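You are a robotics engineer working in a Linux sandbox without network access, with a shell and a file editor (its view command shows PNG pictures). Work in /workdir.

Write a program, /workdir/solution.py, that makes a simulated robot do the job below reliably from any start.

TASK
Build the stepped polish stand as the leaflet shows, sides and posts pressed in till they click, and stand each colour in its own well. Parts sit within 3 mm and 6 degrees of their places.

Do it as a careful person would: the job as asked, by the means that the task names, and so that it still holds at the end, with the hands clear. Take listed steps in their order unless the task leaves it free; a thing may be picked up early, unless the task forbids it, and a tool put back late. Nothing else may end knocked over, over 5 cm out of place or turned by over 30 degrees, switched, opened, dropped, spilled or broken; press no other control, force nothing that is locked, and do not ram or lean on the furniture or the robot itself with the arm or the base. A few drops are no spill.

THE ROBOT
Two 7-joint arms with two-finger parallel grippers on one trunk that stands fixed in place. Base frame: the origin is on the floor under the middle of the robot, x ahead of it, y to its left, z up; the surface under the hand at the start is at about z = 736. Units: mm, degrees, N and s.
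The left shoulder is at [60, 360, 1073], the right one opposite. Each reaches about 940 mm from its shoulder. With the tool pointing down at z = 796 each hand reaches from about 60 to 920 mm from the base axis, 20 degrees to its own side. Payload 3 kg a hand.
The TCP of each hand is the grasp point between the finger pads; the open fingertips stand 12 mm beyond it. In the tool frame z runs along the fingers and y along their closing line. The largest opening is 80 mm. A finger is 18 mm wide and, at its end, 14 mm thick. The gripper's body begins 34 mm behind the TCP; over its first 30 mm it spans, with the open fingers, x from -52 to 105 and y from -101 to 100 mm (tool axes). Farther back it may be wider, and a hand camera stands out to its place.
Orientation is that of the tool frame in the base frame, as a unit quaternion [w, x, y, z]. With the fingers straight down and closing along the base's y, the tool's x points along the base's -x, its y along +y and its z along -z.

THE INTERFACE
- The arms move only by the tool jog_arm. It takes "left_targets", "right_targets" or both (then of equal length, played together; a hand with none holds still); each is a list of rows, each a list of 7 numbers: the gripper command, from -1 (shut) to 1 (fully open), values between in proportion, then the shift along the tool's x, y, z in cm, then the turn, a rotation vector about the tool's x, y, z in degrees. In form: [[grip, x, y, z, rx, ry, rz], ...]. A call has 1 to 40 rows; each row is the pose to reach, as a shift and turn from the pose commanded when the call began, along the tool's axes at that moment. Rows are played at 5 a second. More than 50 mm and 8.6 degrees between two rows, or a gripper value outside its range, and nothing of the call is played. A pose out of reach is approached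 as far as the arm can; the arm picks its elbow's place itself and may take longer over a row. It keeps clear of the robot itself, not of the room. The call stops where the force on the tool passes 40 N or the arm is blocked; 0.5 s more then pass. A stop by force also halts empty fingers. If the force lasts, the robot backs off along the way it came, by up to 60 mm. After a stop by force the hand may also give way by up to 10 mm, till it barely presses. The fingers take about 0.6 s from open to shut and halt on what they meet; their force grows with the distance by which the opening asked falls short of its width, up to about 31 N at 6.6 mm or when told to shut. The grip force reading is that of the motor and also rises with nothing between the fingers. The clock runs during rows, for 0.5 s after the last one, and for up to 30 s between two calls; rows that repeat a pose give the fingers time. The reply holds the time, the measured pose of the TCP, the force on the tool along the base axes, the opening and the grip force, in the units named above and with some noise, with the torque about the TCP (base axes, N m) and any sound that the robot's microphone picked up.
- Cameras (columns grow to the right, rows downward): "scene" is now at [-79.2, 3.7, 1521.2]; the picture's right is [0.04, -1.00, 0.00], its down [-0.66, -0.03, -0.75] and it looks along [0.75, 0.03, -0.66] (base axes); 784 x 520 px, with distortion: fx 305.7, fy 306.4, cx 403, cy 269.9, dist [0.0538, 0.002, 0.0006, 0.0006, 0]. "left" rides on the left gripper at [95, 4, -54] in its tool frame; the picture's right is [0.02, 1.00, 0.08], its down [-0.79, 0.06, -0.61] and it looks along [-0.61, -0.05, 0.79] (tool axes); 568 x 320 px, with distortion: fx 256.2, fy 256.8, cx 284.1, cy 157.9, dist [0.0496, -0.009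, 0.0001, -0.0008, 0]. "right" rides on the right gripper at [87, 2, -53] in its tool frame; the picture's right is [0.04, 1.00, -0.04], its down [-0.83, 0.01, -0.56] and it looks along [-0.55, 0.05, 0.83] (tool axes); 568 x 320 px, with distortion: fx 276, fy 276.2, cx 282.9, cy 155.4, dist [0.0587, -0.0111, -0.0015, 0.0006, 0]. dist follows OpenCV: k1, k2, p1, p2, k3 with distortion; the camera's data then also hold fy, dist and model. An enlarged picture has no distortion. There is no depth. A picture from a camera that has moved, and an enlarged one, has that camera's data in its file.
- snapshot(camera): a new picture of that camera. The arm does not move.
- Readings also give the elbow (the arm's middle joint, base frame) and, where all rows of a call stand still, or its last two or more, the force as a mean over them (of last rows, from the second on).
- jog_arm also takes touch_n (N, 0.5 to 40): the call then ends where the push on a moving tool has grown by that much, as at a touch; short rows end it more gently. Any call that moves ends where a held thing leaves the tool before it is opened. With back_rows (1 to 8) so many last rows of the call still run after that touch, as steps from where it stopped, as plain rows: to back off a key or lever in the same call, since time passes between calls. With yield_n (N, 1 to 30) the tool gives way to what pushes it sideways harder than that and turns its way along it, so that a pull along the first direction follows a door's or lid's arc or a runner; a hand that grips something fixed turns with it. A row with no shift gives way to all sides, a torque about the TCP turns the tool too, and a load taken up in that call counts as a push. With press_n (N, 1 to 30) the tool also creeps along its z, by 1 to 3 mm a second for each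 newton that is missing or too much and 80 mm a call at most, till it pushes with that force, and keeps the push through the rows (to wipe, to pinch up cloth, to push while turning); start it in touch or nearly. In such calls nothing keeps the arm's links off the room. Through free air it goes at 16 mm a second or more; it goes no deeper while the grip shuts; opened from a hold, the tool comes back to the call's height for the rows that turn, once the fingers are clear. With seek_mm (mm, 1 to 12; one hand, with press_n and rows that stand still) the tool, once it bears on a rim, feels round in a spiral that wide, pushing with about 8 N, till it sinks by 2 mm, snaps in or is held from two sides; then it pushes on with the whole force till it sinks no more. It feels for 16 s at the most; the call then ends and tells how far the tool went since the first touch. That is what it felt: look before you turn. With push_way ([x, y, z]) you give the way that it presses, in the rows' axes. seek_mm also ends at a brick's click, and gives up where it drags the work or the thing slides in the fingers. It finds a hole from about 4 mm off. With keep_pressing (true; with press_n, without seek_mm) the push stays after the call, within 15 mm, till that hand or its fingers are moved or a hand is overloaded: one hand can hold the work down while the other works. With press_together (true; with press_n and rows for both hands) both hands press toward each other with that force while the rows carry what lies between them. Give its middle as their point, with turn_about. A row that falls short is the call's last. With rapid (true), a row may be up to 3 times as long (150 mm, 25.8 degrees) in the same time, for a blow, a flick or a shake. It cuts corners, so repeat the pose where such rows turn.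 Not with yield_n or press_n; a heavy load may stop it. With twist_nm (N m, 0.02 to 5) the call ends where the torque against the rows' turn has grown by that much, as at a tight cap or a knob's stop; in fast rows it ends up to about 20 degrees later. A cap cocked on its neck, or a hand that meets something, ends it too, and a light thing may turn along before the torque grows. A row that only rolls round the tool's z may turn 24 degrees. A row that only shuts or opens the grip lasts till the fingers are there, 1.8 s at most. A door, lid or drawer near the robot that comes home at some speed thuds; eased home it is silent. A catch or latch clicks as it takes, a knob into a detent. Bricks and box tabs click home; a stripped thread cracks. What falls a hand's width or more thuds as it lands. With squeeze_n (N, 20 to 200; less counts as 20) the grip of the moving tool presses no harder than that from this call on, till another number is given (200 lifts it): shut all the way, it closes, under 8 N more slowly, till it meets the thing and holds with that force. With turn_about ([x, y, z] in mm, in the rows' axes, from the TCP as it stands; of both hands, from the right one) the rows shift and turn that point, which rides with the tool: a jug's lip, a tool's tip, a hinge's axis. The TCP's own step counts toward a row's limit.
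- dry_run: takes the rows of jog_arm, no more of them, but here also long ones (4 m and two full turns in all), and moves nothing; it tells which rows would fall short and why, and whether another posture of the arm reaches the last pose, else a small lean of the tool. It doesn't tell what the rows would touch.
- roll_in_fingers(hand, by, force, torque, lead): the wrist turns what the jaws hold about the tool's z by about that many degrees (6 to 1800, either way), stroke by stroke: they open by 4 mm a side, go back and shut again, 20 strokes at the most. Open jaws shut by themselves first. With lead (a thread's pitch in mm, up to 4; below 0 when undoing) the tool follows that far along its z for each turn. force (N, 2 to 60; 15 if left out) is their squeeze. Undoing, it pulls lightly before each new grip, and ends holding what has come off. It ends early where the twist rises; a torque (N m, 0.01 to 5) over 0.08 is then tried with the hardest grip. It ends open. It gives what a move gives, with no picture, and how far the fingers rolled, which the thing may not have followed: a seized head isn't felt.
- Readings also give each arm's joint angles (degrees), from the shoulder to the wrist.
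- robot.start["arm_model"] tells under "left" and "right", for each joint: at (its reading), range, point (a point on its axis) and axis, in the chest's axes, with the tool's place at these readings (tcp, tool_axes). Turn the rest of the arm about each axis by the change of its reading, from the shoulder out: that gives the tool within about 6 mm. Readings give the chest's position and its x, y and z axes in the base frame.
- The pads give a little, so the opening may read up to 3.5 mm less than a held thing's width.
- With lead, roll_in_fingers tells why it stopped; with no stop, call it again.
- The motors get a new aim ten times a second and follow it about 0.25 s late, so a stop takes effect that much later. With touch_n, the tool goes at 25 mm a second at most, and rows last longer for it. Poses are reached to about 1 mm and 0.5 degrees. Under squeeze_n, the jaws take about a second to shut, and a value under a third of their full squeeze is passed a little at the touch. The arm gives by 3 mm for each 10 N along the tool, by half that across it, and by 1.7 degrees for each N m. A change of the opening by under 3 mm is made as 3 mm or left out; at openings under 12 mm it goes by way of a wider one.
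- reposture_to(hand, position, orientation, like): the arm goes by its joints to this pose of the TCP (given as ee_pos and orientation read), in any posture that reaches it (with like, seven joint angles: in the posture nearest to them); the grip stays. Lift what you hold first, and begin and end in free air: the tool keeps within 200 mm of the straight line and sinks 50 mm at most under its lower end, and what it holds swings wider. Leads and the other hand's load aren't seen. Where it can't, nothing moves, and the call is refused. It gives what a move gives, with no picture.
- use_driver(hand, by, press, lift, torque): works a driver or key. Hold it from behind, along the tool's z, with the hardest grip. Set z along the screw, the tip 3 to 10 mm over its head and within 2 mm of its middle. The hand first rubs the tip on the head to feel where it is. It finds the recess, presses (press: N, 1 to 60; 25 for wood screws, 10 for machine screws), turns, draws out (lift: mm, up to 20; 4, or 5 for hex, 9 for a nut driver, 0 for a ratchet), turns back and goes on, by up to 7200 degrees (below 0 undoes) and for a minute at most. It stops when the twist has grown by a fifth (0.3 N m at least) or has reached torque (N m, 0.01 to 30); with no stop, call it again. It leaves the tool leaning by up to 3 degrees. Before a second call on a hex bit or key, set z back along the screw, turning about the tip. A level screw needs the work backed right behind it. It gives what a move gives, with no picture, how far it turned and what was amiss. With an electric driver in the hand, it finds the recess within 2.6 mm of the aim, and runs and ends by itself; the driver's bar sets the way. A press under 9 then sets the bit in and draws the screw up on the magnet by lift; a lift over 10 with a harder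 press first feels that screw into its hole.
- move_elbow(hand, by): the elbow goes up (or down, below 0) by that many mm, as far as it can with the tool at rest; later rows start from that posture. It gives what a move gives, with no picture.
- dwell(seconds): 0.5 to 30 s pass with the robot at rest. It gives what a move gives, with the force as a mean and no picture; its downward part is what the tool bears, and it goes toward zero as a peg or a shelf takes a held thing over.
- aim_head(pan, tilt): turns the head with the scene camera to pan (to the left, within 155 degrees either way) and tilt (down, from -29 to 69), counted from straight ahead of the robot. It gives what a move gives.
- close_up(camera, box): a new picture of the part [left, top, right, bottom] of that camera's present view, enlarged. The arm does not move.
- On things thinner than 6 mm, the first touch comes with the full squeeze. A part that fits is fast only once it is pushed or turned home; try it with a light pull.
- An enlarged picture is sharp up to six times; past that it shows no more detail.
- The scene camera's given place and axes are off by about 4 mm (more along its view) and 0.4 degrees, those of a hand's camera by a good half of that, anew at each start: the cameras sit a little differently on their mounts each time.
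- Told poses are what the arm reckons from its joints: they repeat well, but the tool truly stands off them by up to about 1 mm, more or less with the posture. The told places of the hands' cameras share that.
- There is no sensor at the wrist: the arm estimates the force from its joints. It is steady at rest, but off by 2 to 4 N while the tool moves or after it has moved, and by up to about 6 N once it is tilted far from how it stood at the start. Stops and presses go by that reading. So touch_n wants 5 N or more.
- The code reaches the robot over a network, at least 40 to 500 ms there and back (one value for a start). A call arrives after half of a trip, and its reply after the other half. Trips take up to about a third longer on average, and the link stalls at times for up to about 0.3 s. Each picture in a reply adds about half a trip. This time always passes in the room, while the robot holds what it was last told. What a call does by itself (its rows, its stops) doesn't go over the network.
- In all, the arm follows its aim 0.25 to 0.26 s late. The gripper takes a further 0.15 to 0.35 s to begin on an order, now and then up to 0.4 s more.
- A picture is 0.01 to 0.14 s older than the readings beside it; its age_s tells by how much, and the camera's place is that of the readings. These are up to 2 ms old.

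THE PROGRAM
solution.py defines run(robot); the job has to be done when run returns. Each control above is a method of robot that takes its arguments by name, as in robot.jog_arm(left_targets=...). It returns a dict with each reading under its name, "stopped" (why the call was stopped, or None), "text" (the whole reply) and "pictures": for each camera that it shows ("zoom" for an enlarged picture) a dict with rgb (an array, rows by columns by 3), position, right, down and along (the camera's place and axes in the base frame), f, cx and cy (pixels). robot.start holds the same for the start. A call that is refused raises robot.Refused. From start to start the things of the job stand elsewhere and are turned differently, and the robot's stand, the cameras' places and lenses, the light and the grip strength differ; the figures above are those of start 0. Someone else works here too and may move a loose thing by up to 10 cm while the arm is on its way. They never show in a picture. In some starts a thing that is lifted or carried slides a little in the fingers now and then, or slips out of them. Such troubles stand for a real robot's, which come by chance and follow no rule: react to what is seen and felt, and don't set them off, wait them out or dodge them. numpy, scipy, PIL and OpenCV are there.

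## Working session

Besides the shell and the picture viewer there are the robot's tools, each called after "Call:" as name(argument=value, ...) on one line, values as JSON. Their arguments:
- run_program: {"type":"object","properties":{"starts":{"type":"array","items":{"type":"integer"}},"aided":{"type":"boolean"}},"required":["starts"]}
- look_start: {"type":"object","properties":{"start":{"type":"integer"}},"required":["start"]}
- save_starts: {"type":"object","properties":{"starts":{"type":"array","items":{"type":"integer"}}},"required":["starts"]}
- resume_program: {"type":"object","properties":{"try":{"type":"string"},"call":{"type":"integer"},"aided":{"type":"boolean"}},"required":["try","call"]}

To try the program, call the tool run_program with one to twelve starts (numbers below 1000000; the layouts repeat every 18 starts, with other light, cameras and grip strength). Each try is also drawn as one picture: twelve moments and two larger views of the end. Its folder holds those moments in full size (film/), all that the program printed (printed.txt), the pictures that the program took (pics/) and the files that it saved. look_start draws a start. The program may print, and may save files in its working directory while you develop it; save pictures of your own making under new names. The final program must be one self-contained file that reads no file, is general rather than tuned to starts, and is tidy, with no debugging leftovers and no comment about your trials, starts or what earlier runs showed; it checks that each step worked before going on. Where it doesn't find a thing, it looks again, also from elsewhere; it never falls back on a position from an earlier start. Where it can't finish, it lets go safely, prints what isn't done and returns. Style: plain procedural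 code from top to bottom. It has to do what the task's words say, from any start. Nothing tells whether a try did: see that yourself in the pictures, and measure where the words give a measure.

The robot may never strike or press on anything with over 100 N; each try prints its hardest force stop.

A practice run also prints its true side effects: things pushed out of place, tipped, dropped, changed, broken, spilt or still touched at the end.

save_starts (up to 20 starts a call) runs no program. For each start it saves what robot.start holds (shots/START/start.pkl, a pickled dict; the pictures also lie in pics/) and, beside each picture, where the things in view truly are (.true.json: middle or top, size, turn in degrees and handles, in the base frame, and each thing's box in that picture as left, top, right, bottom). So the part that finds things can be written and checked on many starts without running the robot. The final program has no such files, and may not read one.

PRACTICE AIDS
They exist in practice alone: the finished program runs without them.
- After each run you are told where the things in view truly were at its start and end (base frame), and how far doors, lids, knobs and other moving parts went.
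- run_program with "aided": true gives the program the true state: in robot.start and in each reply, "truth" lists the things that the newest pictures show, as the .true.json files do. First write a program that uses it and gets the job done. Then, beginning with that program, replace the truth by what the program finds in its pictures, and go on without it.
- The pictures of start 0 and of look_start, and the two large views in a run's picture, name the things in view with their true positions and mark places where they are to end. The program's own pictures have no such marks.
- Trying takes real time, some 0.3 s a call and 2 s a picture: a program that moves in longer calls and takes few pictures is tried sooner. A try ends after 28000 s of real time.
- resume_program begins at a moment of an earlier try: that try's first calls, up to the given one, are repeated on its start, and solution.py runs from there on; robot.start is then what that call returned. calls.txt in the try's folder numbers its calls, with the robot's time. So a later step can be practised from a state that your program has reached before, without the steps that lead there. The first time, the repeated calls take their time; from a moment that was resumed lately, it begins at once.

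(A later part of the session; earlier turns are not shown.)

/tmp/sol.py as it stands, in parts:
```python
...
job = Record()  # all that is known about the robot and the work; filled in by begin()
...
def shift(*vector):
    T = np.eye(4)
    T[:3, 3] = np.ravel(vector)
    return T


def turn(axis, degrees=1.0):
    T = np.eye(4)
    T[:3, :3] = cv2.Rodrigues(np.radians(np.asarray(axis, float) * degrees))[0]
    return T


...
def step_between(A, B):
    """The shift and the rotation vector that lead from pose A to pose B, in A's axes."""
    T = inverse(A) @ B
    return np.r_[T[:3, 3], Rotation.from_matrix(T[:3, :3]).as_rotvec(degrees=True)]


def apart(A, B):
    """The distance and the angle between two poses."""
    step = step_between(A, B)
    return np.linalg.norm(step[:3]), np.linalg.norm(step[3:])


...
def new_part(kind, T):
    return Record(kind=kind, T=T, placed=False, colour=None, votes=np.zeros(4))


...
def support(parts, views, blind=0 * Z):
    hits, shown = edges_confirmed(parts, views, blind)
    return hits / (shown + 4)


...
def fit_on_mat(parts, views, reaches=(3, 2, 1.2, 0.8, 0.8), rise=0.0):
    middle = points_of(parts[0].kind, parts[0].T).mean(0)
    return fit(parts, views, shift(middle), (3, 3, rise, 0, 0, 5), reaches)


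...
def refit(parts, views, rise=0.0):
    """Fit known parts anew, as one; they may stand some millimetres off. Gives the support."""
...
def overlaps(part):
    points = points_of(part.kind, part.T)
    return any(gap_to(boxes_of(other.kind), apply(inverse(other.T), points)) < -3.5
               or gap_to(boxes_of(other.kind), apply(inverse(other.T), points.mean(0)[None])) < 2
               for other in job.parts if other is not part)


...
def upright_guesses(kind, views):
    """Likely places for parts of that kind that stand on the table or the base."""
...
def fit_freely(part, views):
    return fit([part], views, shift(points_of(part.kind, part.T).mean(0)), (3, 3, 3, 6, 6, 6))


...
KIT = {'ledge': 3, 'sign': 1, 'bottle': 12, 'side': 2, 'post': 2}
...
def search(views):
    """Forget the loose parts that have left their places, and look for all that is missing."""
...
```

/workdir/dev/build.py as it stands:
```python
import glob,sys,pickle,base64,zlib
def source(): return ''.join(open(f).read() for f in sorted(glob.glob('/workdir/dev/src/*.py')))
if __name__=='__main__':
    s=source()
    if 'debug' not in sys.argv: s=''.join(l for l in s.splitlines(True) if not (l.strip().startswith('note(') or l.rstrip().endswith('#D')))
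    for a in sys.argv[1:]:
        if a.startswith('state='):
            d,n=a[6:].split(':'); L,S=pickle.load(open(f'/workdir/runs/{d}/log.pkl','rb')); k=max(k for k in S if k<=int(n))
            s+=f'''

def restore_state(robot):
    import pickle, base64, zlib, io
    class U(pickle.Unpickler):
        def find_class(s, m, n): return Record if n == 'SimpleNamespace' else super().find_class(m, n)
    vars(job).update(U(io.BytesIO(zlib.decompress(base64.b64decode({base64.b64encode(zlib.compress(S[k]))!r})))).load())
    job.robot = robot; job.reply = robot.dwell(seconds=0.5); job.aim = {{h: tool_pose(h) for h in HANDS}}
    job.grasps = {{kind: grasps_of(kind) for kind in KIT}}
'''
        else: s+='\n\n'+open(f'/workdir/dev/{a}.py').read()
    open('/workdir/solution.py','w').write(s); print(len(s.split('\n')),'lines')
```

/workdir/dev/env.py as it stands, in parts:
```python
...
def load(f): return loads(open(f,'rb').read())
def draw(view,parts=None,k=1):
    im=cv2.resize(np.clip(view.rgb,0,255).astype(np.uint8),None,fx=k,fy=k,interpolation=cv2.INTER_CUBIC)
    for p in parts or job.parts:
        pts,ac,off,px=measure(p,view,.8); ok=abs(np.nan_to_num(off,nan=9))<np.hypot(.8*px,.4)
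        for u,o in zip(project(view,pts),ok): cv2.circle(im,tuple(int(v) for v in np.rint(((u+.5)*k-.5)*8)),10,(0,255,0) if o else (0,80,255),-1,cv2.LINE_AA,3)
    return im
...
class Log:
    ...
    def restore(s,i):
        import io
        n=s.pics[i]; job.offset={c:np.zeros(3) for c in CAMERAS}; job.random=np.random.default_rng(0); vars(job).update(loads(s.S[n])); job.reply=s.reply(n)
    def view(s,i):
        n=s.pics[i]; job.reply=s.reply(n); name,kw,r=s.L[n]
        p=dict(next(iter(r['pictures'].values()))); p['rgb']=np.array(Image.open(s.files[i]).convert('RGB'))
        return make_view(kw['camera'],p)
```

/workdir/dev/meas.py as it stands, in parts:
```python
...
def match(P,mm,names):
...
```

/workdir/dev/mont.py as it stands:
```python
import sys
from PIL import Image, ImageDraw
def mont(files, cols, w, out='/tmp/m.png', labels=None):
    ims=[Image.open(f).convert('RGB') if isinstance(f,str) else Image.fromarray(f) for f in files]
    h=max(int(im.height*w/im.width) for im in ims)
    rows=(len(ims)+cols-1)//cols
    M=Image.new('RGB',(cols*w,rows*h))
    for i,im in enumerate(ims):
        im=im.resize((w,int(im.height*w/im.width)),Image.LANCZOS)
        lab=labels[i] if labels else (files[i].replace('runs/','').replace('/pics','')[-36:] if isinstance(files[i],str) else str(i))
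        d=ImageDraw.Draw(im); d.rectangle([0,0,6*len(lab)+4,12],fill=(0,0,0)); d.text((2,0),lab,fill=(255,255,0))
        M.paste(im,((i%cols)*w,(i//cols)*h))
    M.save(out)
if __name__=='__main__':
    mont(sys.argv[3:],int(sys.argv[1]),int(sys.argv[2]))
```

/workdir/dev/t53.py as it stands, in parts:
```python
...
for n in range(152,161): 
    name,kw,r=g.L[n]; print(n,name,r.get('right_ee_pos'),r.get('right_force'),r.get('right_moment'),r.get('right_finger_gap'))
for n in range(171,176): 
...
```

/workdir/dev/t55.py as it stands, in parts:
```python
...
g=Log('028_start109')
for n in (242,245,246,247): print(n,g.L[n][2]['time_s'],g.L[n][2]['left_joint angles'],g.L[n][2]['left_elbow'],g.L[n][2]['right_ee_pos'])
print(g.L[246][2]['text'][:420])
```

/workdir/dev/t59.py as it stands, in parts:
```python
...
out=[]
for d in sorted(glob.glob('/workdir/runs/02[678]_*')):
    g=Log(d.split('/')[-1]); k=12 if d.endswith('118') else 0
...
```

View /tmp/m.png

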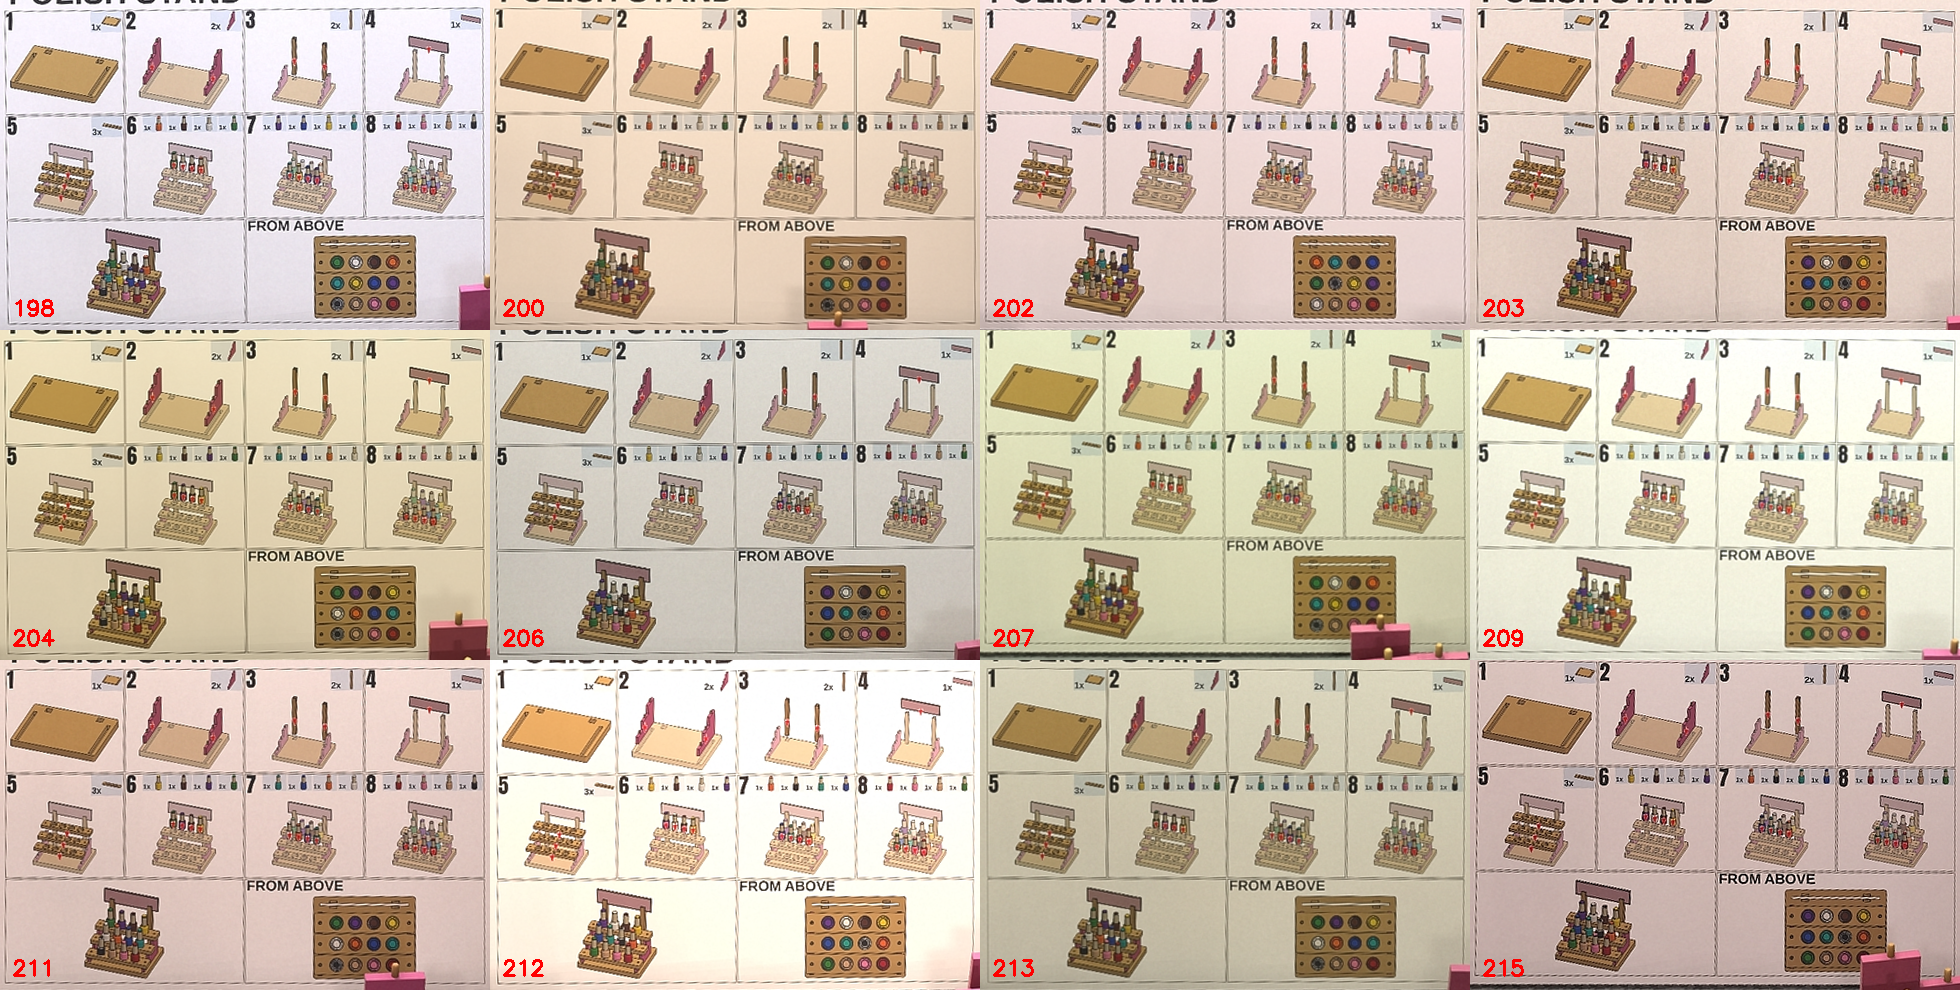

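```bash
cd /workdir/dev; export OMP_NUM_THREADS=1; p(){ awk -F'[][ ]' -v a=$2 -v b=$3 '{ if ($2>=a && $2<=b && $0 !~ /steer|^Setb/) print }' ../runs/033_start$1/printed.txt | cut -c1-135; }; p 207 0 28 | grep -E "post"; p 207 76 98 | grep -vE "lower"; p 207 213 250 | grep -E "post|pick"; echo; p 211 205 257
```

```text
[27 71s]    aright post [127.06  63.56  62.03  71.56]
[27 71s]    best post 0.63
[27 71s] missing {'post': 1}
[77 227s] PLAN left side right cost 2.62 at [ 0.    0.   49.86] tilt -15.0 w 8.63 None
[79 238s] pick look 0.81 [ 0.64 -2.33  0.04  0.    0.   -0.02]
[81 241s] SETBACK stopped in row 3 (right hand): the force on the tool changed by as much as was asked; the commanded pose now lies on 
[88 249s] stand from head 0.95 [ 3.99 -0.36  0.   -0.    0.    0.57]
[88 249s]    follow sign [592.96 -21.48 754.1 ] 0.86 [ 2.29 -1.74 -0.  ]
[88 249s]    follow bottle [ 646.85 -441.64  754.1 ] 0.81 [ 7.13 -1.71  0.  ]
[88 249s]    follow bottle [ 692.05 -232.27  754.1 ] 0.76 [ 5.33 -1.25  0.  ]
[88 249s]    follow bottle [ 620.02 -376.17  754.1 ] 0.77 [ 6.66 -1.97  0.  ]
[88 249s]    follow bottle [ 555.22 -225.02  754.1 ] 0.8 [ 5.14 -2.46  0.  ]
[88 249s]    follow bottle [ 672.35 -276.34  754.1 ] 0.81 [ 6.03 -1.35  0.  ]
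[88 249s]    follow bottle [ 658.89 -357.68  754.1 ] 0.71 [ 6.22 -1.35  0.  ]
[88 249s]    follow bottle [ 598.53 -440.96  754.1 ] 0.78 [ 7.12 -2.1   0.  ]
[88 249s]    follow bottle [ 620.03 -250.43  754.1 ] 0.81 [ 5.72 -2.03  0.  ]
[88 249s]    follow bottle [ 580.38 -281.85  754.1 ] 0.78 [ 5.99 -2.36  0.  ]
[88 249s]    follow bottle [ 632.66 -294.69  754.1 ] 0.76 [ 5.82 -1.75  0.  ]
[88 249s]    follow bottle [ 566.85 -405.86  754.1 ] 0.71 [ 7.02 -2.06  0.  ]
[88 249s]    follow side [ 745.78 -309.77  754.14] 0.91 [ 3.86 -1.1   0.  ]
[88 249s]    follow side [ 779.92 -315.62  754.1 ] 0.89 [ 6.12 -0.43  0.  ]
[88 249s]    follow post [ 794.24 -417.88  754.1 ] 0.73 [6.   0.32 0.  ]
[94 270s] REPOSTURE [-8.2, -9.4, 2.4, 130.6, 0.5, 58.6, -0.6]
[98 278s]    best post 0.47
[98 278s] missing {'post': 1}
[213 529s] after 0.79 [-0.27  0.18 -0.11  0.14 -0.1  -0.12] right left post
[213 529s] SETBACK no way was found to fetch the right post
[227 560s]    best post 0.58
[227 560s] missing {'post': 1}
[245 618s]    best post 0.44
[245 618s] missing {'post': 1}
[245 618s]    best post 0.72
[245 618s]    aright post [152.58  59.05  87.54  43.55]
[246 618s] PLAN right post right cost 0.55 at [  0.     0.   151.49] tilt -10.0 w 15.34 None
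[248 653s] pick look 0.85 [-0.41  0.69 -0.01 -0.15 -0.01 -1.93]
[248 653s]    aright post [197.1   49.57 104.05  29.56]

[206 397s] gap 42.2 42.47 slack [-0.4   0.   -0.07  0.    0.   -0.  ] [-0.1, 1.0, 2.6]
[210 402s] in hand 0.94 65.93 1.0 66.99
[210 402s]    slip [68.13 62.73] [ 0.11  0.49 -0.01  0.   -0.16  0.03] foot [-0.49 -0.08 -0.  ]
[210 402s] stand 0.92 [-0.21  1.23 -0.06  0.01] [-0.39  1.24  0.46  0.03] [ 0.16 -0.59  0.41] 96.51
[214 412s] lower 5.5 lag 1.6 [0.3, -1.0, 3.7] []
[215 414s] lower -18.26 lag -1.16 [0.2, 0.4, -2.8] []
[220 419s] lower 5.5 lag 2.5 [-3.1, 0.4, 6.8] []
[221 420s] lower -18.27 lag -2.17 [-1.0, 0.1, -1.5] []
[224 424s] lower 5.5 lag 1.3 [-0.9, 0.6, 4.9] []
[225 425s] lower 3.5 lag 0.7 [1.9, 0.0, 6.5] []
[225 425s] IN ledge 2 [ 0.32  0.83  6.99  0.34  0.3  -0.24]
[226 426s] lower 3.5 lag 1.4 [-0.5, 0.9, 8.4] []
[227 427s] lower 3.5 lag 3.4 [-3.4, 3.2, 14.8] []
[228 428s] lower -4.2 lag -4.1 [-0.6, 1.1, 8.5] []
[231 433s] stand 0.59 [ 0.97 -0.7  -0.46  0.07] [0.18 0.86 0.12 0.05] [ 0.09 -0.55  0.5 ] 96.52
[231 433s] after 0.44 [ 0.32  0.05  0.67  0.25 -0.01  0.55] left bottom ledge
[231 433s] SETBACK the bottom ledge does not look seated
[236 439s] stand from head 0.79 [ 0.52 -0.65  0.    0.    0.   -0.05]
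[236 439s] after 0.96 [ 0.39 -0.67  0.02  0.02 -0.72 -0.01] scene sign
[236 439s] after 0.49 [ 0.25  0.45  0.22 -0.11  0.09  0.02] scene bottom ledge
[238 447s] stand 0.71 [0.13 0.24 0.23 0.16] [0.58 0.4  0.21 0.04] [-0.11  0.43 -0.56] 96.54
[238 447s] after 0.45 [-0.18  0.35  0.13  0.24  0.01 -0.02] right bottom ledge
[238 447s] UNSEATED bottom ledge 1
[238 447s] after 0.96 [ 0.38 -0.91 -0.02  0.03 -0.74 -0.01] scene sign
[239 447s] PLAN bottom ledge right cost 0.68 at [ 0.    0.   14.24] tilt 5.0 w 42.47 None
[241 454s] pick look 0.53 [-1.67  4.04  0.15  0.   -0.   -0.05]
[241 454s] SETBACK the ledge does not lie as expected
[246 461s] stand from head 0.78 [-0.34 -0.32 -0.   -0.    0.    0.08]
[255 485s]    best ledge 0.43
[255 485s] missing {'ledge': 1}
```

```bash
cd /workdir/dev; export OMP_NUM_THREADS=1; cat show.py; sed -n 14,45p ../runs/033_start207/calls.txt | tr '\n' ' '
```

```text
from env import *
# usage: show.py run cols k call...   draws the state after the picture was used
G=Log(sys.argv[1]); cols=int(sys.argv[2]); k=float(sys.argv[3]); ims=[]
for n in map(int,sys.argv[4:]):
    i=G.pics.index(n); G.restore(i); v=G.view(i); im=draw(v,None,k); cv2.putText(im,str(n),(5,20),0,.7,(255,255,0),2); ims.append(im)
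h=max(i.shape[0] for i in ims); w=max(i.shape[1] for i in ims); R=-(-len(ims)//cols); M=np.zeros((R*h,cols*w,3),np.uint8)
for j,im in enumerate(ims): M[j//cols*h:j//cols*h+im.shape[0],j%cols*w:j%cols*w+im.shape[1]]=im
Image.fromarray(M).save('/tmp/m.png')
14 42.3 s snapshot 15 49.2 s jog_arm 16 49.4 s close_up 17 49.7 s close_up 18 50.0 s close_up 19 53.9 s jog_arm 20 54.1 s snapshot 21 57.7 s jog_arm 22 57.9 s snapshot 23 63.9 s jog_arm 24 67.2 s jog_arm 25 67.4 s snapshot 26 71.2 s jog_arm 27 71.4 s snapshot 28 107.4 s jog_arm 29 113.4 s jog_arm 30 113.5 s snapshot 31 117.0 s jog_arm 32 117.2 s snapshot 33 119.4 s jog_arm 34 119.5 s snapshot 35 124.6 s jog_arm 36 124.8 s snapshot 37 128.8 s jog_arm 38 134.7 s jog_arm 39 134.9 s snapshot 40 138.3 s jog_arm 41 138.5 s snapshot 42 140.7 s jog_arm 43 140.9 s snapshot 44 146.3 s jog_arm 45 146.5 s snapshot 
```

```bash
cd /workdir/dev; export OMP_NUM_THREADS=1; cat > t61.py <<'E'
from env import *
G=Log('033_start207'); G.restore(G.pics.index(30)); ims=[]
for n in (17,25,27,79):
    v=G.view(G.pics.index(n)); ims.append(cv2.resize(draw(v,[p for p in job.parts if p.kind in('post','side')],2),(852,500 )))
Image.fromarray(np.vstack([np.hstack(ims[:2]),np.hstack(ims[2:])])).save('/tmp/m1.png')
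for n in (30,79,248):
    G.restore(G.pics.index(n)); print(n,[(p.kind,step_between(job.mat,p.T)[[0,1,2,5]].round()) for p in job.parts if p.kind in('post','side')])
for n in range(79,84): r=G.L[n][2]; print(n,r.get('right_ee_pos'),r.get('right_force'),r.get('right_moment'))
E
python3 t61.py; python3 show.py 033_start211 2 1.4 210 231 238 241
```

```text
30 [('side', array([  40., -226.,   -0.,   90.])), ('side', array([  77., -227.,    0.,   85.])), ('post', array([ 103., -326.,   -0.,    3.]))]
79 [('side', array([  40., -226.,   -0.,   90.])), ('side', array([  77., -227.,    0.,   85.])), ('post', array([ 103., -326.,   -0.,    3.]))]
248 [('side', array([-11.,  96.,   7.,   0.])), ('side', array([ -9., -96.,   7.,   0.])), ('post', array([74., 68.,  7.,  0.])), ('post', array([  47., -351.,    0.,  180.]))]
79 None None None
80 [744.1, -319.8, 843.6] [-18.5, -0.9, 5.0] [-0.27, -0.45, -1.89]
81 [746.2, -318.7, 842.1] [-7.3, 0.4, 2.2] [-0.09, -0.12, -0.74]
82 [746.0, -318.9, 842.2] [-7.1, 0.2, 2.7] [-0.13, -0.12, -0.72]
83 [744.1, -319.6, 844.5] [-10.0, 1.2, 6.1] [-0.34, -0.18, -1.17]
```

View /tmp/m1.png

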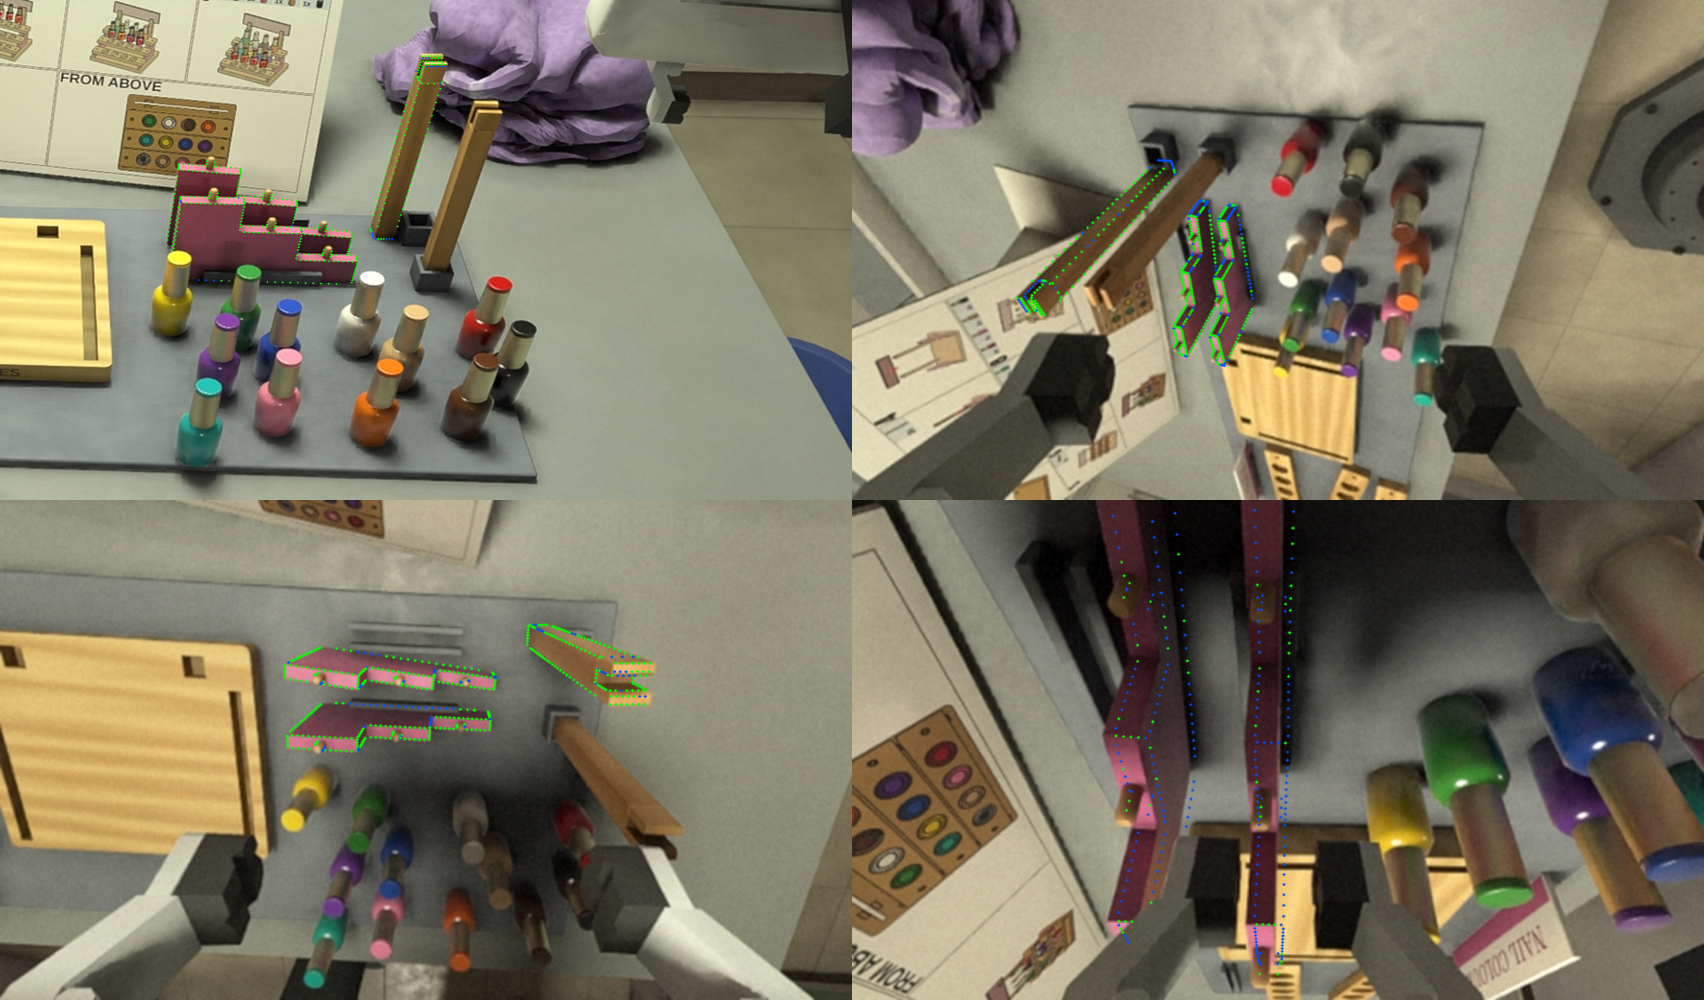

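View /tmp/m.png

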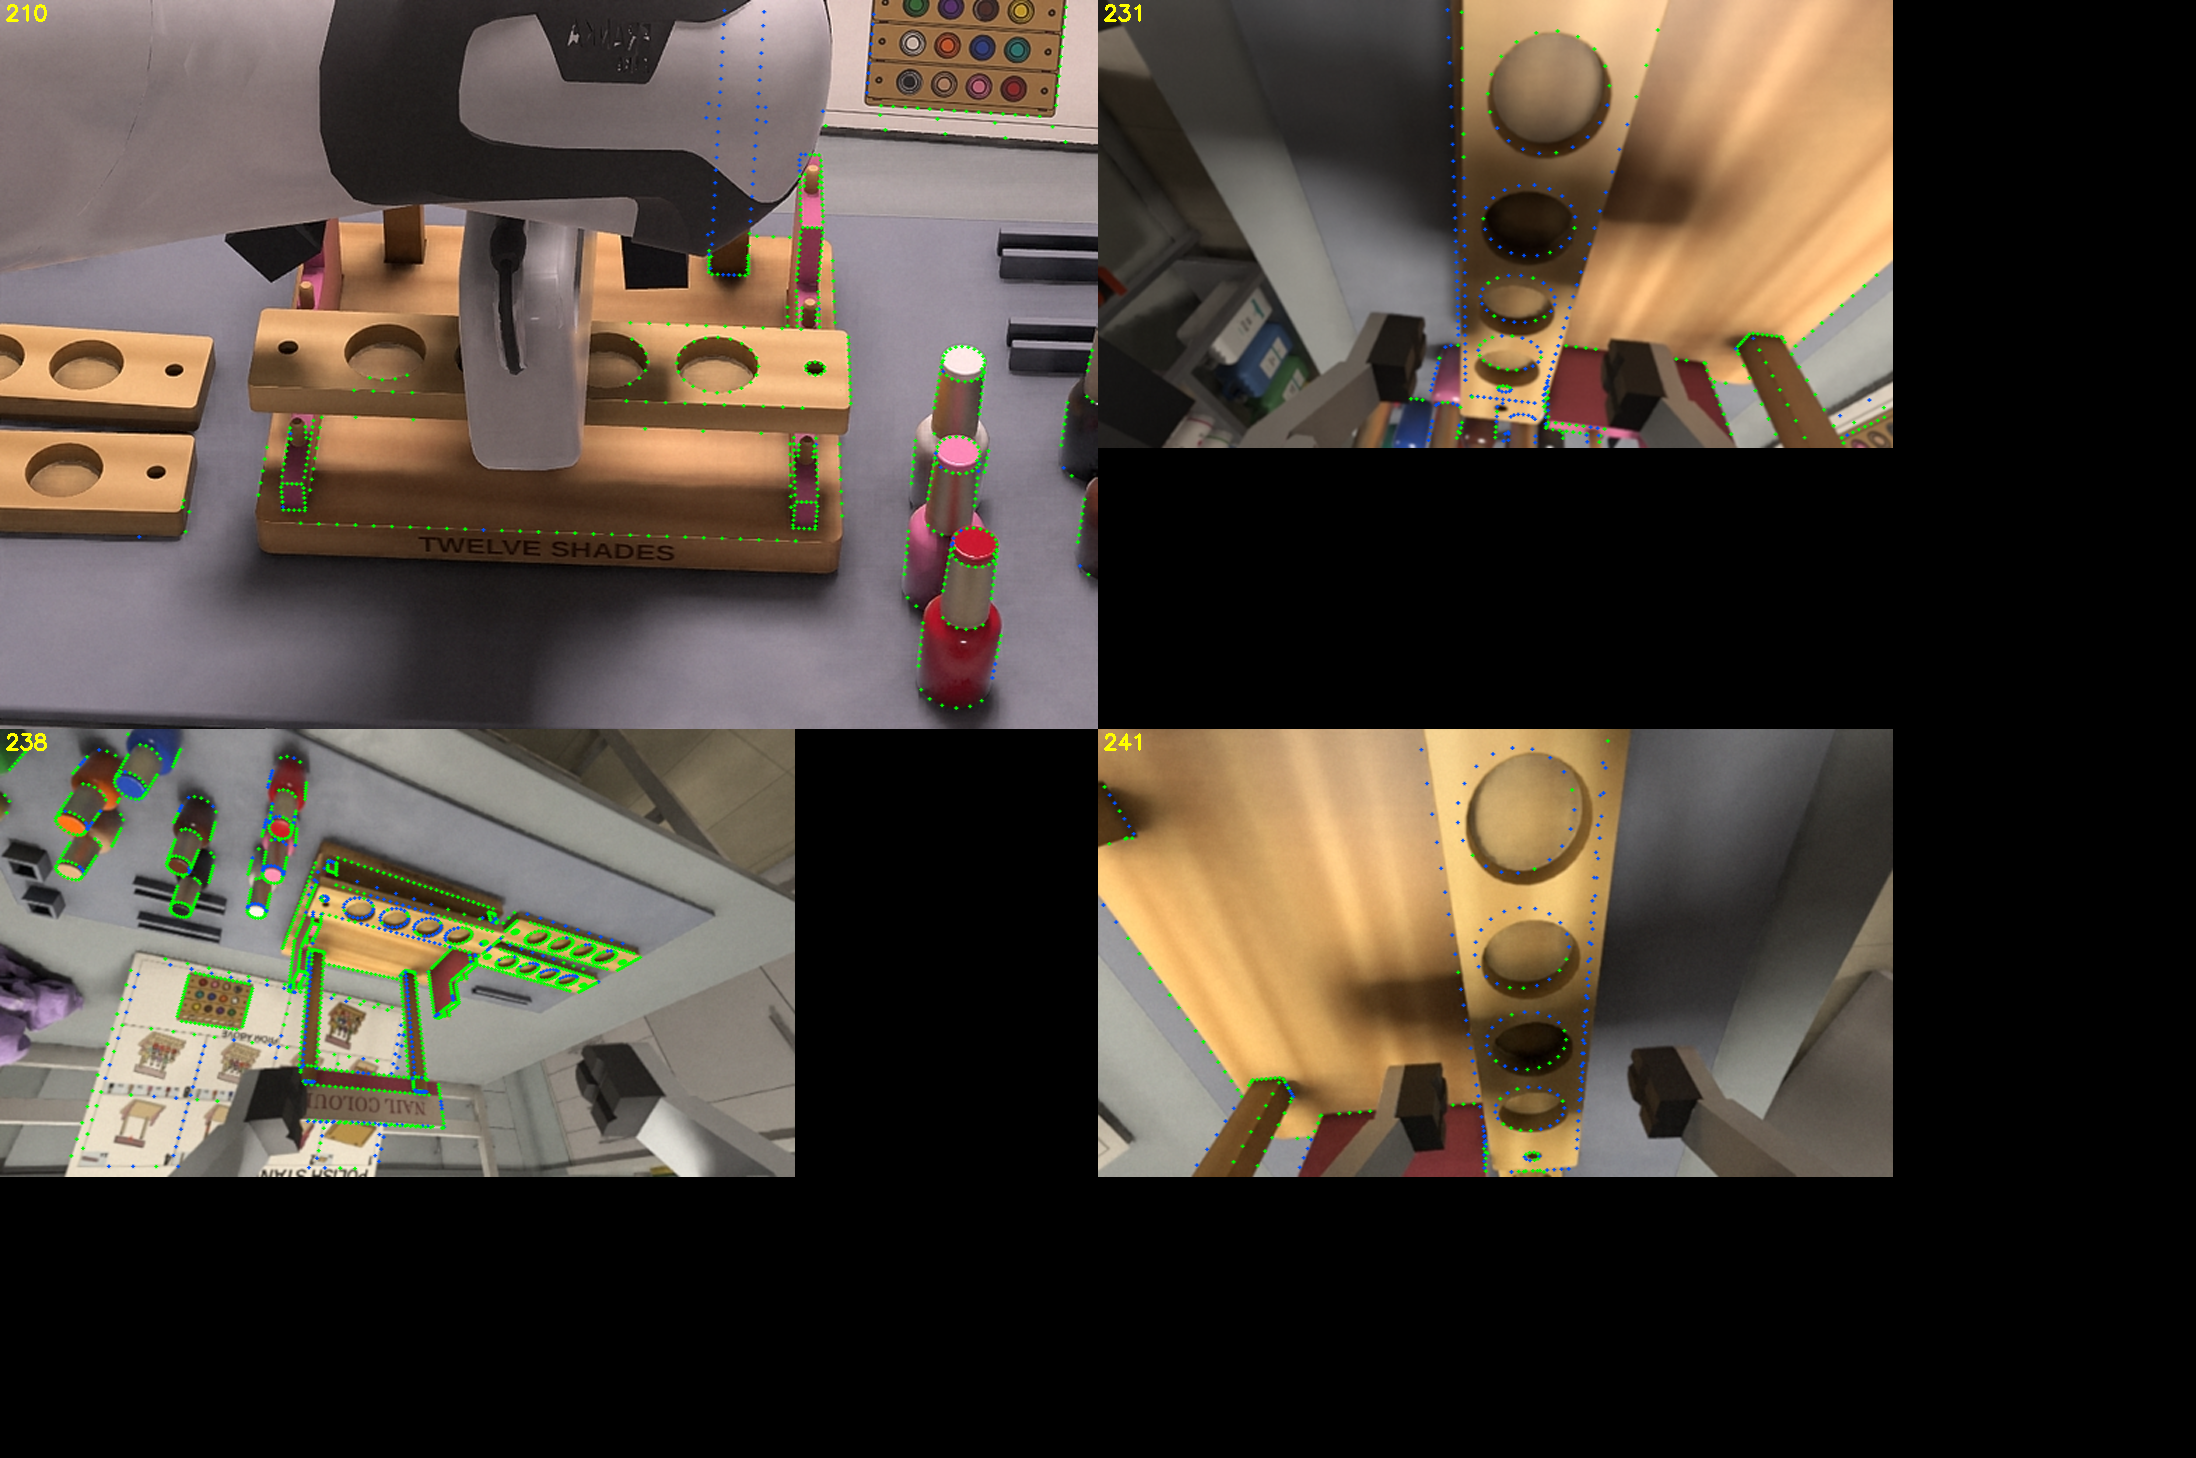

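```bash
cd /workdir/dev; export OMP_NUM_THREADS=1; cat > t62.py <<'E'
from env import *
G=Log('033_start207'); G.restore(G.pics.index(30))
views=[G.view(G.pics.index(n)) for n in (16,17,18,20,22,25,27)]
P=lambda g:(step_between(job.mat,g.T).round(1),round(support([g],views),2),[round(support([g],[v]),2) for v in views])
for g in sorted(upright_guesses('post',views),key=lambda g:-support([g],views))[:4]: print('guess',*P(g))
for yaw in range(0,180,15):
    g=new_part('post',job.mat@shift(40,-351,0)@turn(Z,yaw)); refit([g],views); a=P(g); fit_freely(g,views); print(yaw,a[0][[0,1,5]],a[1],'free',*P(g)[:2])
E
python3 t62.py | sed 's/np.float64//g'
```

```text
guess [  42.9 -347.    -0.    -0.    -0.    -3. ] 0.62 [(0.0), (0.49), (0.0), (0.73), (0.0), (0.7), (0.6)]
guess [  42.9 -347.    -0.    -0.    -0.    -3. ] 0.62 [(0.0), (0.49), (0.0), (0.73), (0.0), (0.7), (0.6)]
guess [  38.6 -351.6   -0.    -0.    -0.    -2.1] 0.62 [(0.0), (0.45), (0.0), (0.09), (0.0), (0.61), (0.8)]
guess [  38.6 -351.6   -0.    -0.    -0.    -2.1] 0.62 [(0.0), (0.45), (0.0), (0.09), (0.0), (0.61), (0.8)]
0 [  39.5 -350.5   -1.9] 0.73 free [  40.1 -350.3   -0.    -0.    -0.2   -1.4] 0.73
15 [  39.9 -349.9    4.9] 0.58 free [  39.7 -350.3    1.    -0.     0.    -1. ] 0.75
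30 [  40.  -349.4   22.7] 0.5 free [  40.5 -349.5    0.2   -0.    -0.2   19.6] 0.53
45 [  42.4 -351.1   44.4] 0.51 free [  41.7 -351.2    0.     0.1    0.4   44.7] 0.49
60 [  37.7 -351.7   67.3] 0.46 free [  37.9 -351.6   -0.2    0.2    0.2   72.1] 0.45
75 [  38.5 -351.5   77.2] 0.55 free [  38.6 -351.5   -0.2    0.1    0.2   78.7] 0.55
90 [  39.9 -350.3   88.9] 0.62 free [  39.6 -350.4    1.     0.     0.2   88.9] 0.67
105 [  40.3 -349.8   96.7] 0.52 free [  39.6 -350.4    0.7    0.     0.2   90.6] 0.62
120 [  40.8 -348.7  111.6] 0.42 free [  40.6 -349.5   -0.    -0.1   -0.   107.9] 0.48
135 [  42.2 -357.8  131.4] 0.5 free [  42.  -357.9   -0.2    0.3    0.3  131.5] 0.49
150 [  38.7 -352.1  159.7] 0.44 free [  38.5 -351.3    0.3    0.3   -0.1  165.9] 0.58
165 [  39.4 -351.   172.6] 0.61 free [  40.1 -350.3    0.1   -0.4   -0.1  178.3] 0.72
```

```bash
cd /workdir/dev; export OMP_NUM_THREADS=1; cat > t63.py <<'E'
from env import *
import env
env.note=lambda *a:0
def first_views(G):
    k=[i for i,n in enumerate(G.pics) if G.L[n][0]=='snapshot' and G.L[n][1]['camera']!='scene'][3]+1
    G.restore(k+3); return [G.view(k+i) for i in range(7)]
if __name__=='__main__':
  for d in sorted(glob.glob('/workdir/runs/02[678]_*')+glob.glob('/workdir/runs/033_*'))[int(sys.argv[1])::2]:
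    G=Log(d.split('/')[-1]); views=first_views(G); out=[]
    for kind in KIT:
        guesses=list(upright_guesses(kind,views)); r=[]
        for n in range(KIT[kind]+1):
            guesses=[g for g in guesses if not overlaps(g)]
            sc=[fit_on_mat([g],views,(0.8,)) for g in guesses]
            if not sc: r.append((0,0,0)); break
            g=guesses.pop(int(np.argmax(sc))); T=g.T; s2=refit([g],views); r.append((max(sc),support([g],views),apart(T,g.T)[0]))
            if n<KIT[kind]: job.parts.append(g)
        r=np.array(r); out.append('%s %.2f>%.2f (%.1f) x%.2f>%.2f'%(kind[:3],r[:-1,0].min(),r[:-1,1].min(),r[:-1,2].max(),*r[-1,:2]))
    print(d.split('start')[-1].rjust(3),' | '.join(out).replace('0.','.').replace(' x.00>.00',''),flush=True)
E
(python3 t63.py 0 > /tmp/a.txt 2>&1 &  python3 t63.py 1 > /tmp/b.txt 2>&1; wait); cat /tmp/a.txt /tmp/b.txt
```

```text
Still running in the background as job /tmp/bash_jobs.1000/a2621989197c (pid 12466).
```

```bash
cd /workdir/dev; export OMP_NUM_THREADS=1; cat > t64.py <<'E'
from env import *
import re
R={}
for d in sorted(glob.glob('/workdir/runs/02[678]_*')+glob.glob('/workdir/runs/033_*')):
    L,S=load(d+'/log.pkl'); lines=open(d+'/printed.txt').read().split('\n')
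    lag={int(m[1]):float(m[3]) for l in lines for m in [re.match(r'\[(\d+) .*lower (\S+) lag (\S+)',l)] if m}
    for l in lines:
        m=re.match(r'\[(\d+) .* IN (\w+) (\d+)',l)
        if m and m[2]!='side':
            n=int(m[1]); h='left' if 'left_targets' in L[n][1] else 'right'
            F=[np.array(L[k][2][h+'_force']) for k in (n-2,n-1,n)]; M=[np.array(L[k][2][h+'_moment']) for k in (n-2,n-1,n)]
            R.setdefault(m[2],[]).append((lag[n-1],lag[n-1]+lag[n],F[1][2]-F[0][2],F[2][2]-F[0][2],np.linalg.norm((M[1]-M[0])[:2]),np.linalg.norm((M[2]-M[0])[:2]),int(d.split('start')[-1]),n))
for k,r in R.items():
    r=np.array(r); print(k,len(r),'pct',np.percentile(r[:,:6],90,axis=0)); print(r[np.argsort(-r[:,3])[:4]])
E
python3 t64.py
```

```text
post 65 pct [0.66 0.6  1.96 1.86 0.26 0.35]
[[ -1.4   -1.3    2.1    2.7    0.21   0.18 207.   203.  ]
 [  0.6    0.7    1.2    2.3    0.16   0.35 209.   237.  ]
 [  0.3    0.4    0.5    2.1    0.2    0.18  27.   142.  ]
 [ -0.3   -0.5    0.     2.     0.33   0.36 204.   189.  ]]
sign 31 pct [0.5  0.7  1.   1.1  0.2  0.28]
[[  0.6    0.7    1.     1.7    0.04   0.23  32.   204.  ]
 [  0.5    0.2    0.1    1.5    0.09   0.21 215.   221.  ]
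 [  0.4    0.1    1.     1.4    0.2    0.26  21.   179.  ]
 [ -0.6   -0.8    0.8    1.1    0.13   0.03  33.   271.  ]]
ledge 94 pct [0.7  0.6  1.4  1.74 0.27 0.27]
[[  1.3    2.     2.7    4.3    0.19   0.36 211.   225.  ]
 [  0.1    1.2    1.8    3.6    0.1    0.15  23.   239.  ]
 [  0.4   -0.3    2.8    2.5    0.06   0.07 203.   262.  ]
 [  0.1    0.3    1.7    2.5    0.26   0.16 206.   226.  ]]
bottle 322 pct [0.5  0.6  1.49 1.4  0.27 0.29]
[[ -0.3   -0.2    2.5    4.     0.02   0.08  26.   303.  ]
 [ -0.7   -1.     2.6    3.6    0.28   0.24 118.   660.  ]
 [  0.8    0.     1.7    2.7    0.27   0.26 114.   648.  ]
 [  0.6    0.1    2.9    2.7    0.11   0.09  31.   379.  ]]
```

```bash
cat /tmp/bash_jobs.1000/a2621989197c/rc 2>/dev/null; cat /tmp/a.txt /tmp/b.txt
```

```text
 21 led .96>.96 (.0) x.31>.30 | sig .78>.78 (.0) x.46>.63 | bot .79>.80 (.4) x.50>.50 | sid .84>.84 (.0) x.33>.33 | pos .74>.76 (.2) x.40>.40
 30 led .95>.95 (.0) x.32>.33 | sig .85>.85 (.0) x.37>.71 | bot .78>.78 (.3) x.53>.55 | sid .85>.85 (.1) x.50>.85 | pos .76>.76 (.1) x.44>.43
 23 led .96>.96 (.0) x.30>.30 | sig .87>.86 (.0) x.33>.86 | bot .76>.76 (.5) x.44>.58 | sid .81>.82 (.1) x.48>.85 | pos .75>.75 (.2) x.48>.50
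 27 led .96>.96 (.0) x.33>.33 | sig .83>.83 (.0) x.40>.83 | bot .76>.76 (.3) x.51>.50 | sid .83>.83 (.0) x.42>.58 | pos .76>.77 (.0) x.41>.44
 31 led .95>.95 (.0) | sig .84>.84 (.0) x.45>.84 | bot .67>.68 (.7) x.47>.44 | sid .78>.79 (.1) x.43>.78 | pos .69>.71 (.7) x.37>.39
 34 led .95>.95 (.0) x.33>.33 | sig .74>.74 (.0) x.65>.78 | bot .82>.82 (.3) x.53>.52 | sid .85>.85 (.0) x.48>.85 | pos .77>.77 (.5) x.40>.42
109 led .95>.95 (.0) x.31>.32 | sig .74>.74 (.1) x.54>.75 | bot .72>.73 (.3) x.49>.52 | sid .84>.84 (.3) x.46>.84 | pos .68>.68 (.1) x.35>.34
 22 led .93>.93 (.0) x.31>.31 | sig .83>.83 (.0) x.54>.83 | bot .72>.72 (.2) x.49>.48 | sid .81>.81 (.0) x.55>.90 | pos .73>.73 (.0) x.44>.44
 32 led .90>.90 (.0) x.30>.33 | sig .87>.87 (.0) x.36>.35 | bot .76>.78 (.4) x.47>.48 | sid .81>.81 (.0) x.46>.81 | pos .73>.74 (.1) x.41>.40
 26 led .93>.93 (.0) x.35>.35 | sig .84>.84 (.1) x.52>.84 | bot .78>.80 (.4) x.56>.56 | sid .84>.84 (.1) x.44>.84 | pos .73>.73 (.1) x.58>.57
 29 led .96>.96 (.0) x.32>.32 | sig .83>.83 (.1) x.53>.83 | bot .79>.78 (.5) x.41>.41 | sid .78>.78 (.2) x.45>.77 | pos .73>.74 (.6) x.37>.37
 33 led .93>.93 (.0) x.32>.32 | sig .83>.83 (.0) x.33>.33 | bot .61>.63 (.8) x.49>.51 | sid .76>.76 (.0) x.46>.77 | pos .71>.71 (.0) x.39>.39
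 35 led .92>.92 (.0) x.33>.34 | sig .79>.79 (.0) x.61>.79 | bot .71>.73 (.3) x.48>.47 | sid .82>.82 (.0) x.47>.81 | pos .70>.71 (.0) x.60>.60
```

```bash
kill -- -$(cat /tmp/bash_jobs.1000/a2621989197c/pid); cd /workdir/dev; export OMP_NUM_THREADS=1; cat > t65.py <<'E'
import re,glob,numpy as np
np.set_printoptions(precision=1,suppress=True,linewidth=200)
R={}
for d in sorted(glob.glob('/workdir/runs/028_*')+glob.glob('/workdir/runs/033_*')):
    lines=open(d+'/printed.txt').read().split('\n')
    lag={int(m[1]):(float(m[2]),float(m[3])) for l in lines for m in [re.match(r'\[(\d+) .*lower (\S+) lag (\S+)',l)] if m}
    for l in lines:
        m=re.match(r'\[(\d+) .* IN (\w+) (\d+)',l)
        if m:
            n=int(m[1]); z=[float(x.split('[')[-1].split()[2]) for x in lines if x.startswith('[%d '%n) and re.search(r'(probe|IN \w+) \d+ \[',x)][0]; k=n+1
            while lag[k][0]>0: z+=lag[k][1]-lag[k][0]; k+=1
            R.setdefault(m[2],[]).append((z,lag.get(n-1,(0,0))[1]+lag[n][1]))
for k,r in R.items(): r=np.sort(r,0); print(k,len(r),'rest',r[0,0].round(1),np.median(r[:,0]).round(1),r[-5:,0],'lag',r[-5:,1])
E
python3 t65.py; p(){ awk -F'[][ ]' -v a=$2 -v b=$3 '{ if ($2>=a && $2<=b && $0 !~ /^Setb/) print }' ../runs/033_start$1/printed.txt | cut -c1-135; }; p 200 199 216 | grep -v steer; echo; p 206 55 68 | grep -v steer;  p 206 251 270 | grep -v steer; echo; p 209 450 490 | grep -v steer; echo; p 212 220 240 | grep -v steer
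```

```text
side 40 rest 0.2 1.2 [2.  2.1 2.1 2.2 2.3] lag [0.9 0.9 0.9 1.  1.4]
post 40 rest 0.4 1.2 [2.  2.3 2.4 2.5 2.9] lag [0.5 0.6 0.6 0.7 0.9]
sign 20 rest -1.0 -0.2 [0.3 0.3 0.3 0.4 1.2] lag [0.5 0.7 0.7 0.8 0.9]
ledge 61 rest -0.7 0.2 [0.8 0.8 0.8 1.2 4.8] lag [0.7 0.8 1.  1.  2. ]
bottle 228 rest -0.9 -0.2 [0.5 0.5 0.5 0.6 1.3] lag [0.9 1.  1.  1.1 1.3]
[199 377s] PLAN middle ledge left cost 1.68 at [ 0.   0.  16.5] tilt -0.0 w 16.59 None
[201 383s] pick look 0.92 [-0.14  0.51  0.33  0.    0.   -0.09]
[203 386s] SETBACK stopped in row 8 (left hand): the force on the tool changed by as much as was asked; the commanded pose now lies on 
[208 396s] REPOSTURE [-3.9, -9.4, -5.5, 130.5, -1.1, 58.7, 0.9]
[211 396s] stand from head 0.91 [-0.08  0.11  0.    0.    0.    0.08]
[211 396s] after 0.78 [ 0.49  0.19  0.19  0.08 -0.66 -0.08] scene sign
[212 396s] PLAN middle ledge left cost 2.67 at [ 0.   0.  16.5] tilt -0.0 w 16.59 None
[214 402s] pick look 0.95 [-0.16  0.3   0.34  0.    0.    0.03]

[55 148s] PLAN right side left cost 5.49 at [ 0.    0.   48.39] tilt 5.0 w 8.38 None
[57 154s] pick look 0.88 [-0.22  0.15  0.    0.    0.    0.02]
[63 161s] gap 7.4 8.38 slack [ 0.08 -0.    0.42  0.    0.13  0.  ] [-1.7, -3.0, 0.6]
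[67 168s] in hand 0.43 27.2 0.58 31.31
[67 168s]    slip [17.21 27.  ] [ 0.11 -0.13  1.98 -0.2  -3.43 -0.17] foot [-2.59 -0.05 -1.87]
[67 168s] TURNED 3.44
[68 168s] PLAN stage side left cost 1.88 at [-0.28 -0.14 49.92] tilt 8.56 w 8.38 None
[252 463s] stand 0.87 [ 0.17 -0.1  -0.01  0.01] [-0.14 -0.52  0.07 -0.09] [0.11 0.07 0.08] 93.0
[252 463s] after 0.89 [-0.34  0.38  0.04 -0.01  0.31  0.03] left middle ledge
[253 463s] PLAN top ledge left cost 5.02 at [ 0.   94.92 16.48] tilt 40.0 w 40.94 None
[255 469s] pick look 0.96 [ 0.06 -0.54 -0.04  0.    0.   -0.01]
[258 474s] gap 40.3 40.94 slack [ 0.03  0.   -0.61  0.    0.13  0.  ] [-4.6, -0.3, 1.5]
[260 478s] LOST 7.0 40.94
[260 478s] SETBACK the ledge is not in the fingers
[265 483s] stand from head 0.91 [-0.14  0.48  0.    0.    0.    0.06]

[451 758s] pick look 0.87 [ 0.32 -0.95 -0.09  0.    0.   -0.14]
[457 765s] gap 16.8 16.73 slack [ 0.09  0.   -0.08  0.    0.15 -0.  ] [0.5, 0.2, 0.8]
[459 768s] LOST 0.0 16.73
[459 768s] SETBACK the bottle is not in the fingers
[464 774s] stand from head 0.84 [-1.2  -0.04 -0.   -0.    0.    0.06]
[470 790s] REPOSTURE [-9.0, -9.4, -10.1, 130.4, -2.1, 58.7, 1.7]
[474 798s]    best bottle 0.87
[474 798s] missing {}
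[474 798s] after 0.95 [ 0.54 -1.32 -0.1   0.01 -0.8   0.05] scene sign
[476 816s] SLIDE 1.32 1.42
[478 820s] pick look 0.83 [ 0.6  -0.5  -0.11 -0.   -0.   -0.02]
[484 827s] gap 5.1 4.92 slack [-0.5  -0.   -0.21  0.    0.01 -0.  ] [-0.8, 0.6, 1.7]

[220 410s] stand 0.9 [0.18 0.03 0.08 0.02] [ 1.07 -0.19 -0.73  0.19] [-0.12  0.11 -0.13] 95.01
[220 410s] after 0.81 [-0.2   0.08 -0.    0.03  0.1   0.01] left left post
[221 410s] PLAN sign left cost 0.7 at [ 0.    0.   34.13] tilt -5.0 w 4.74 None
[223 415s] pick look 0.76 [ 0.5   7.63 -0.02  0.    0.   -0.05]
[223 415s] SETBACK the sign does not lie as expected
[228 422s] stand from head 0.86 [-0.32  0.11 -0.    0.   -0.   -0.02]
[234 437s] REPOSTURE [-13.3, -9.6, -16.7, 130.3, -3.3, 59.0, 2.6]
[238 444s]    best sign 0.9
[238 444s] missing {}
[240 458s] PLAN sign left cost 3.65 at [ 0.   85.32 43.61] tilt -0.0 w 4.74 None
```

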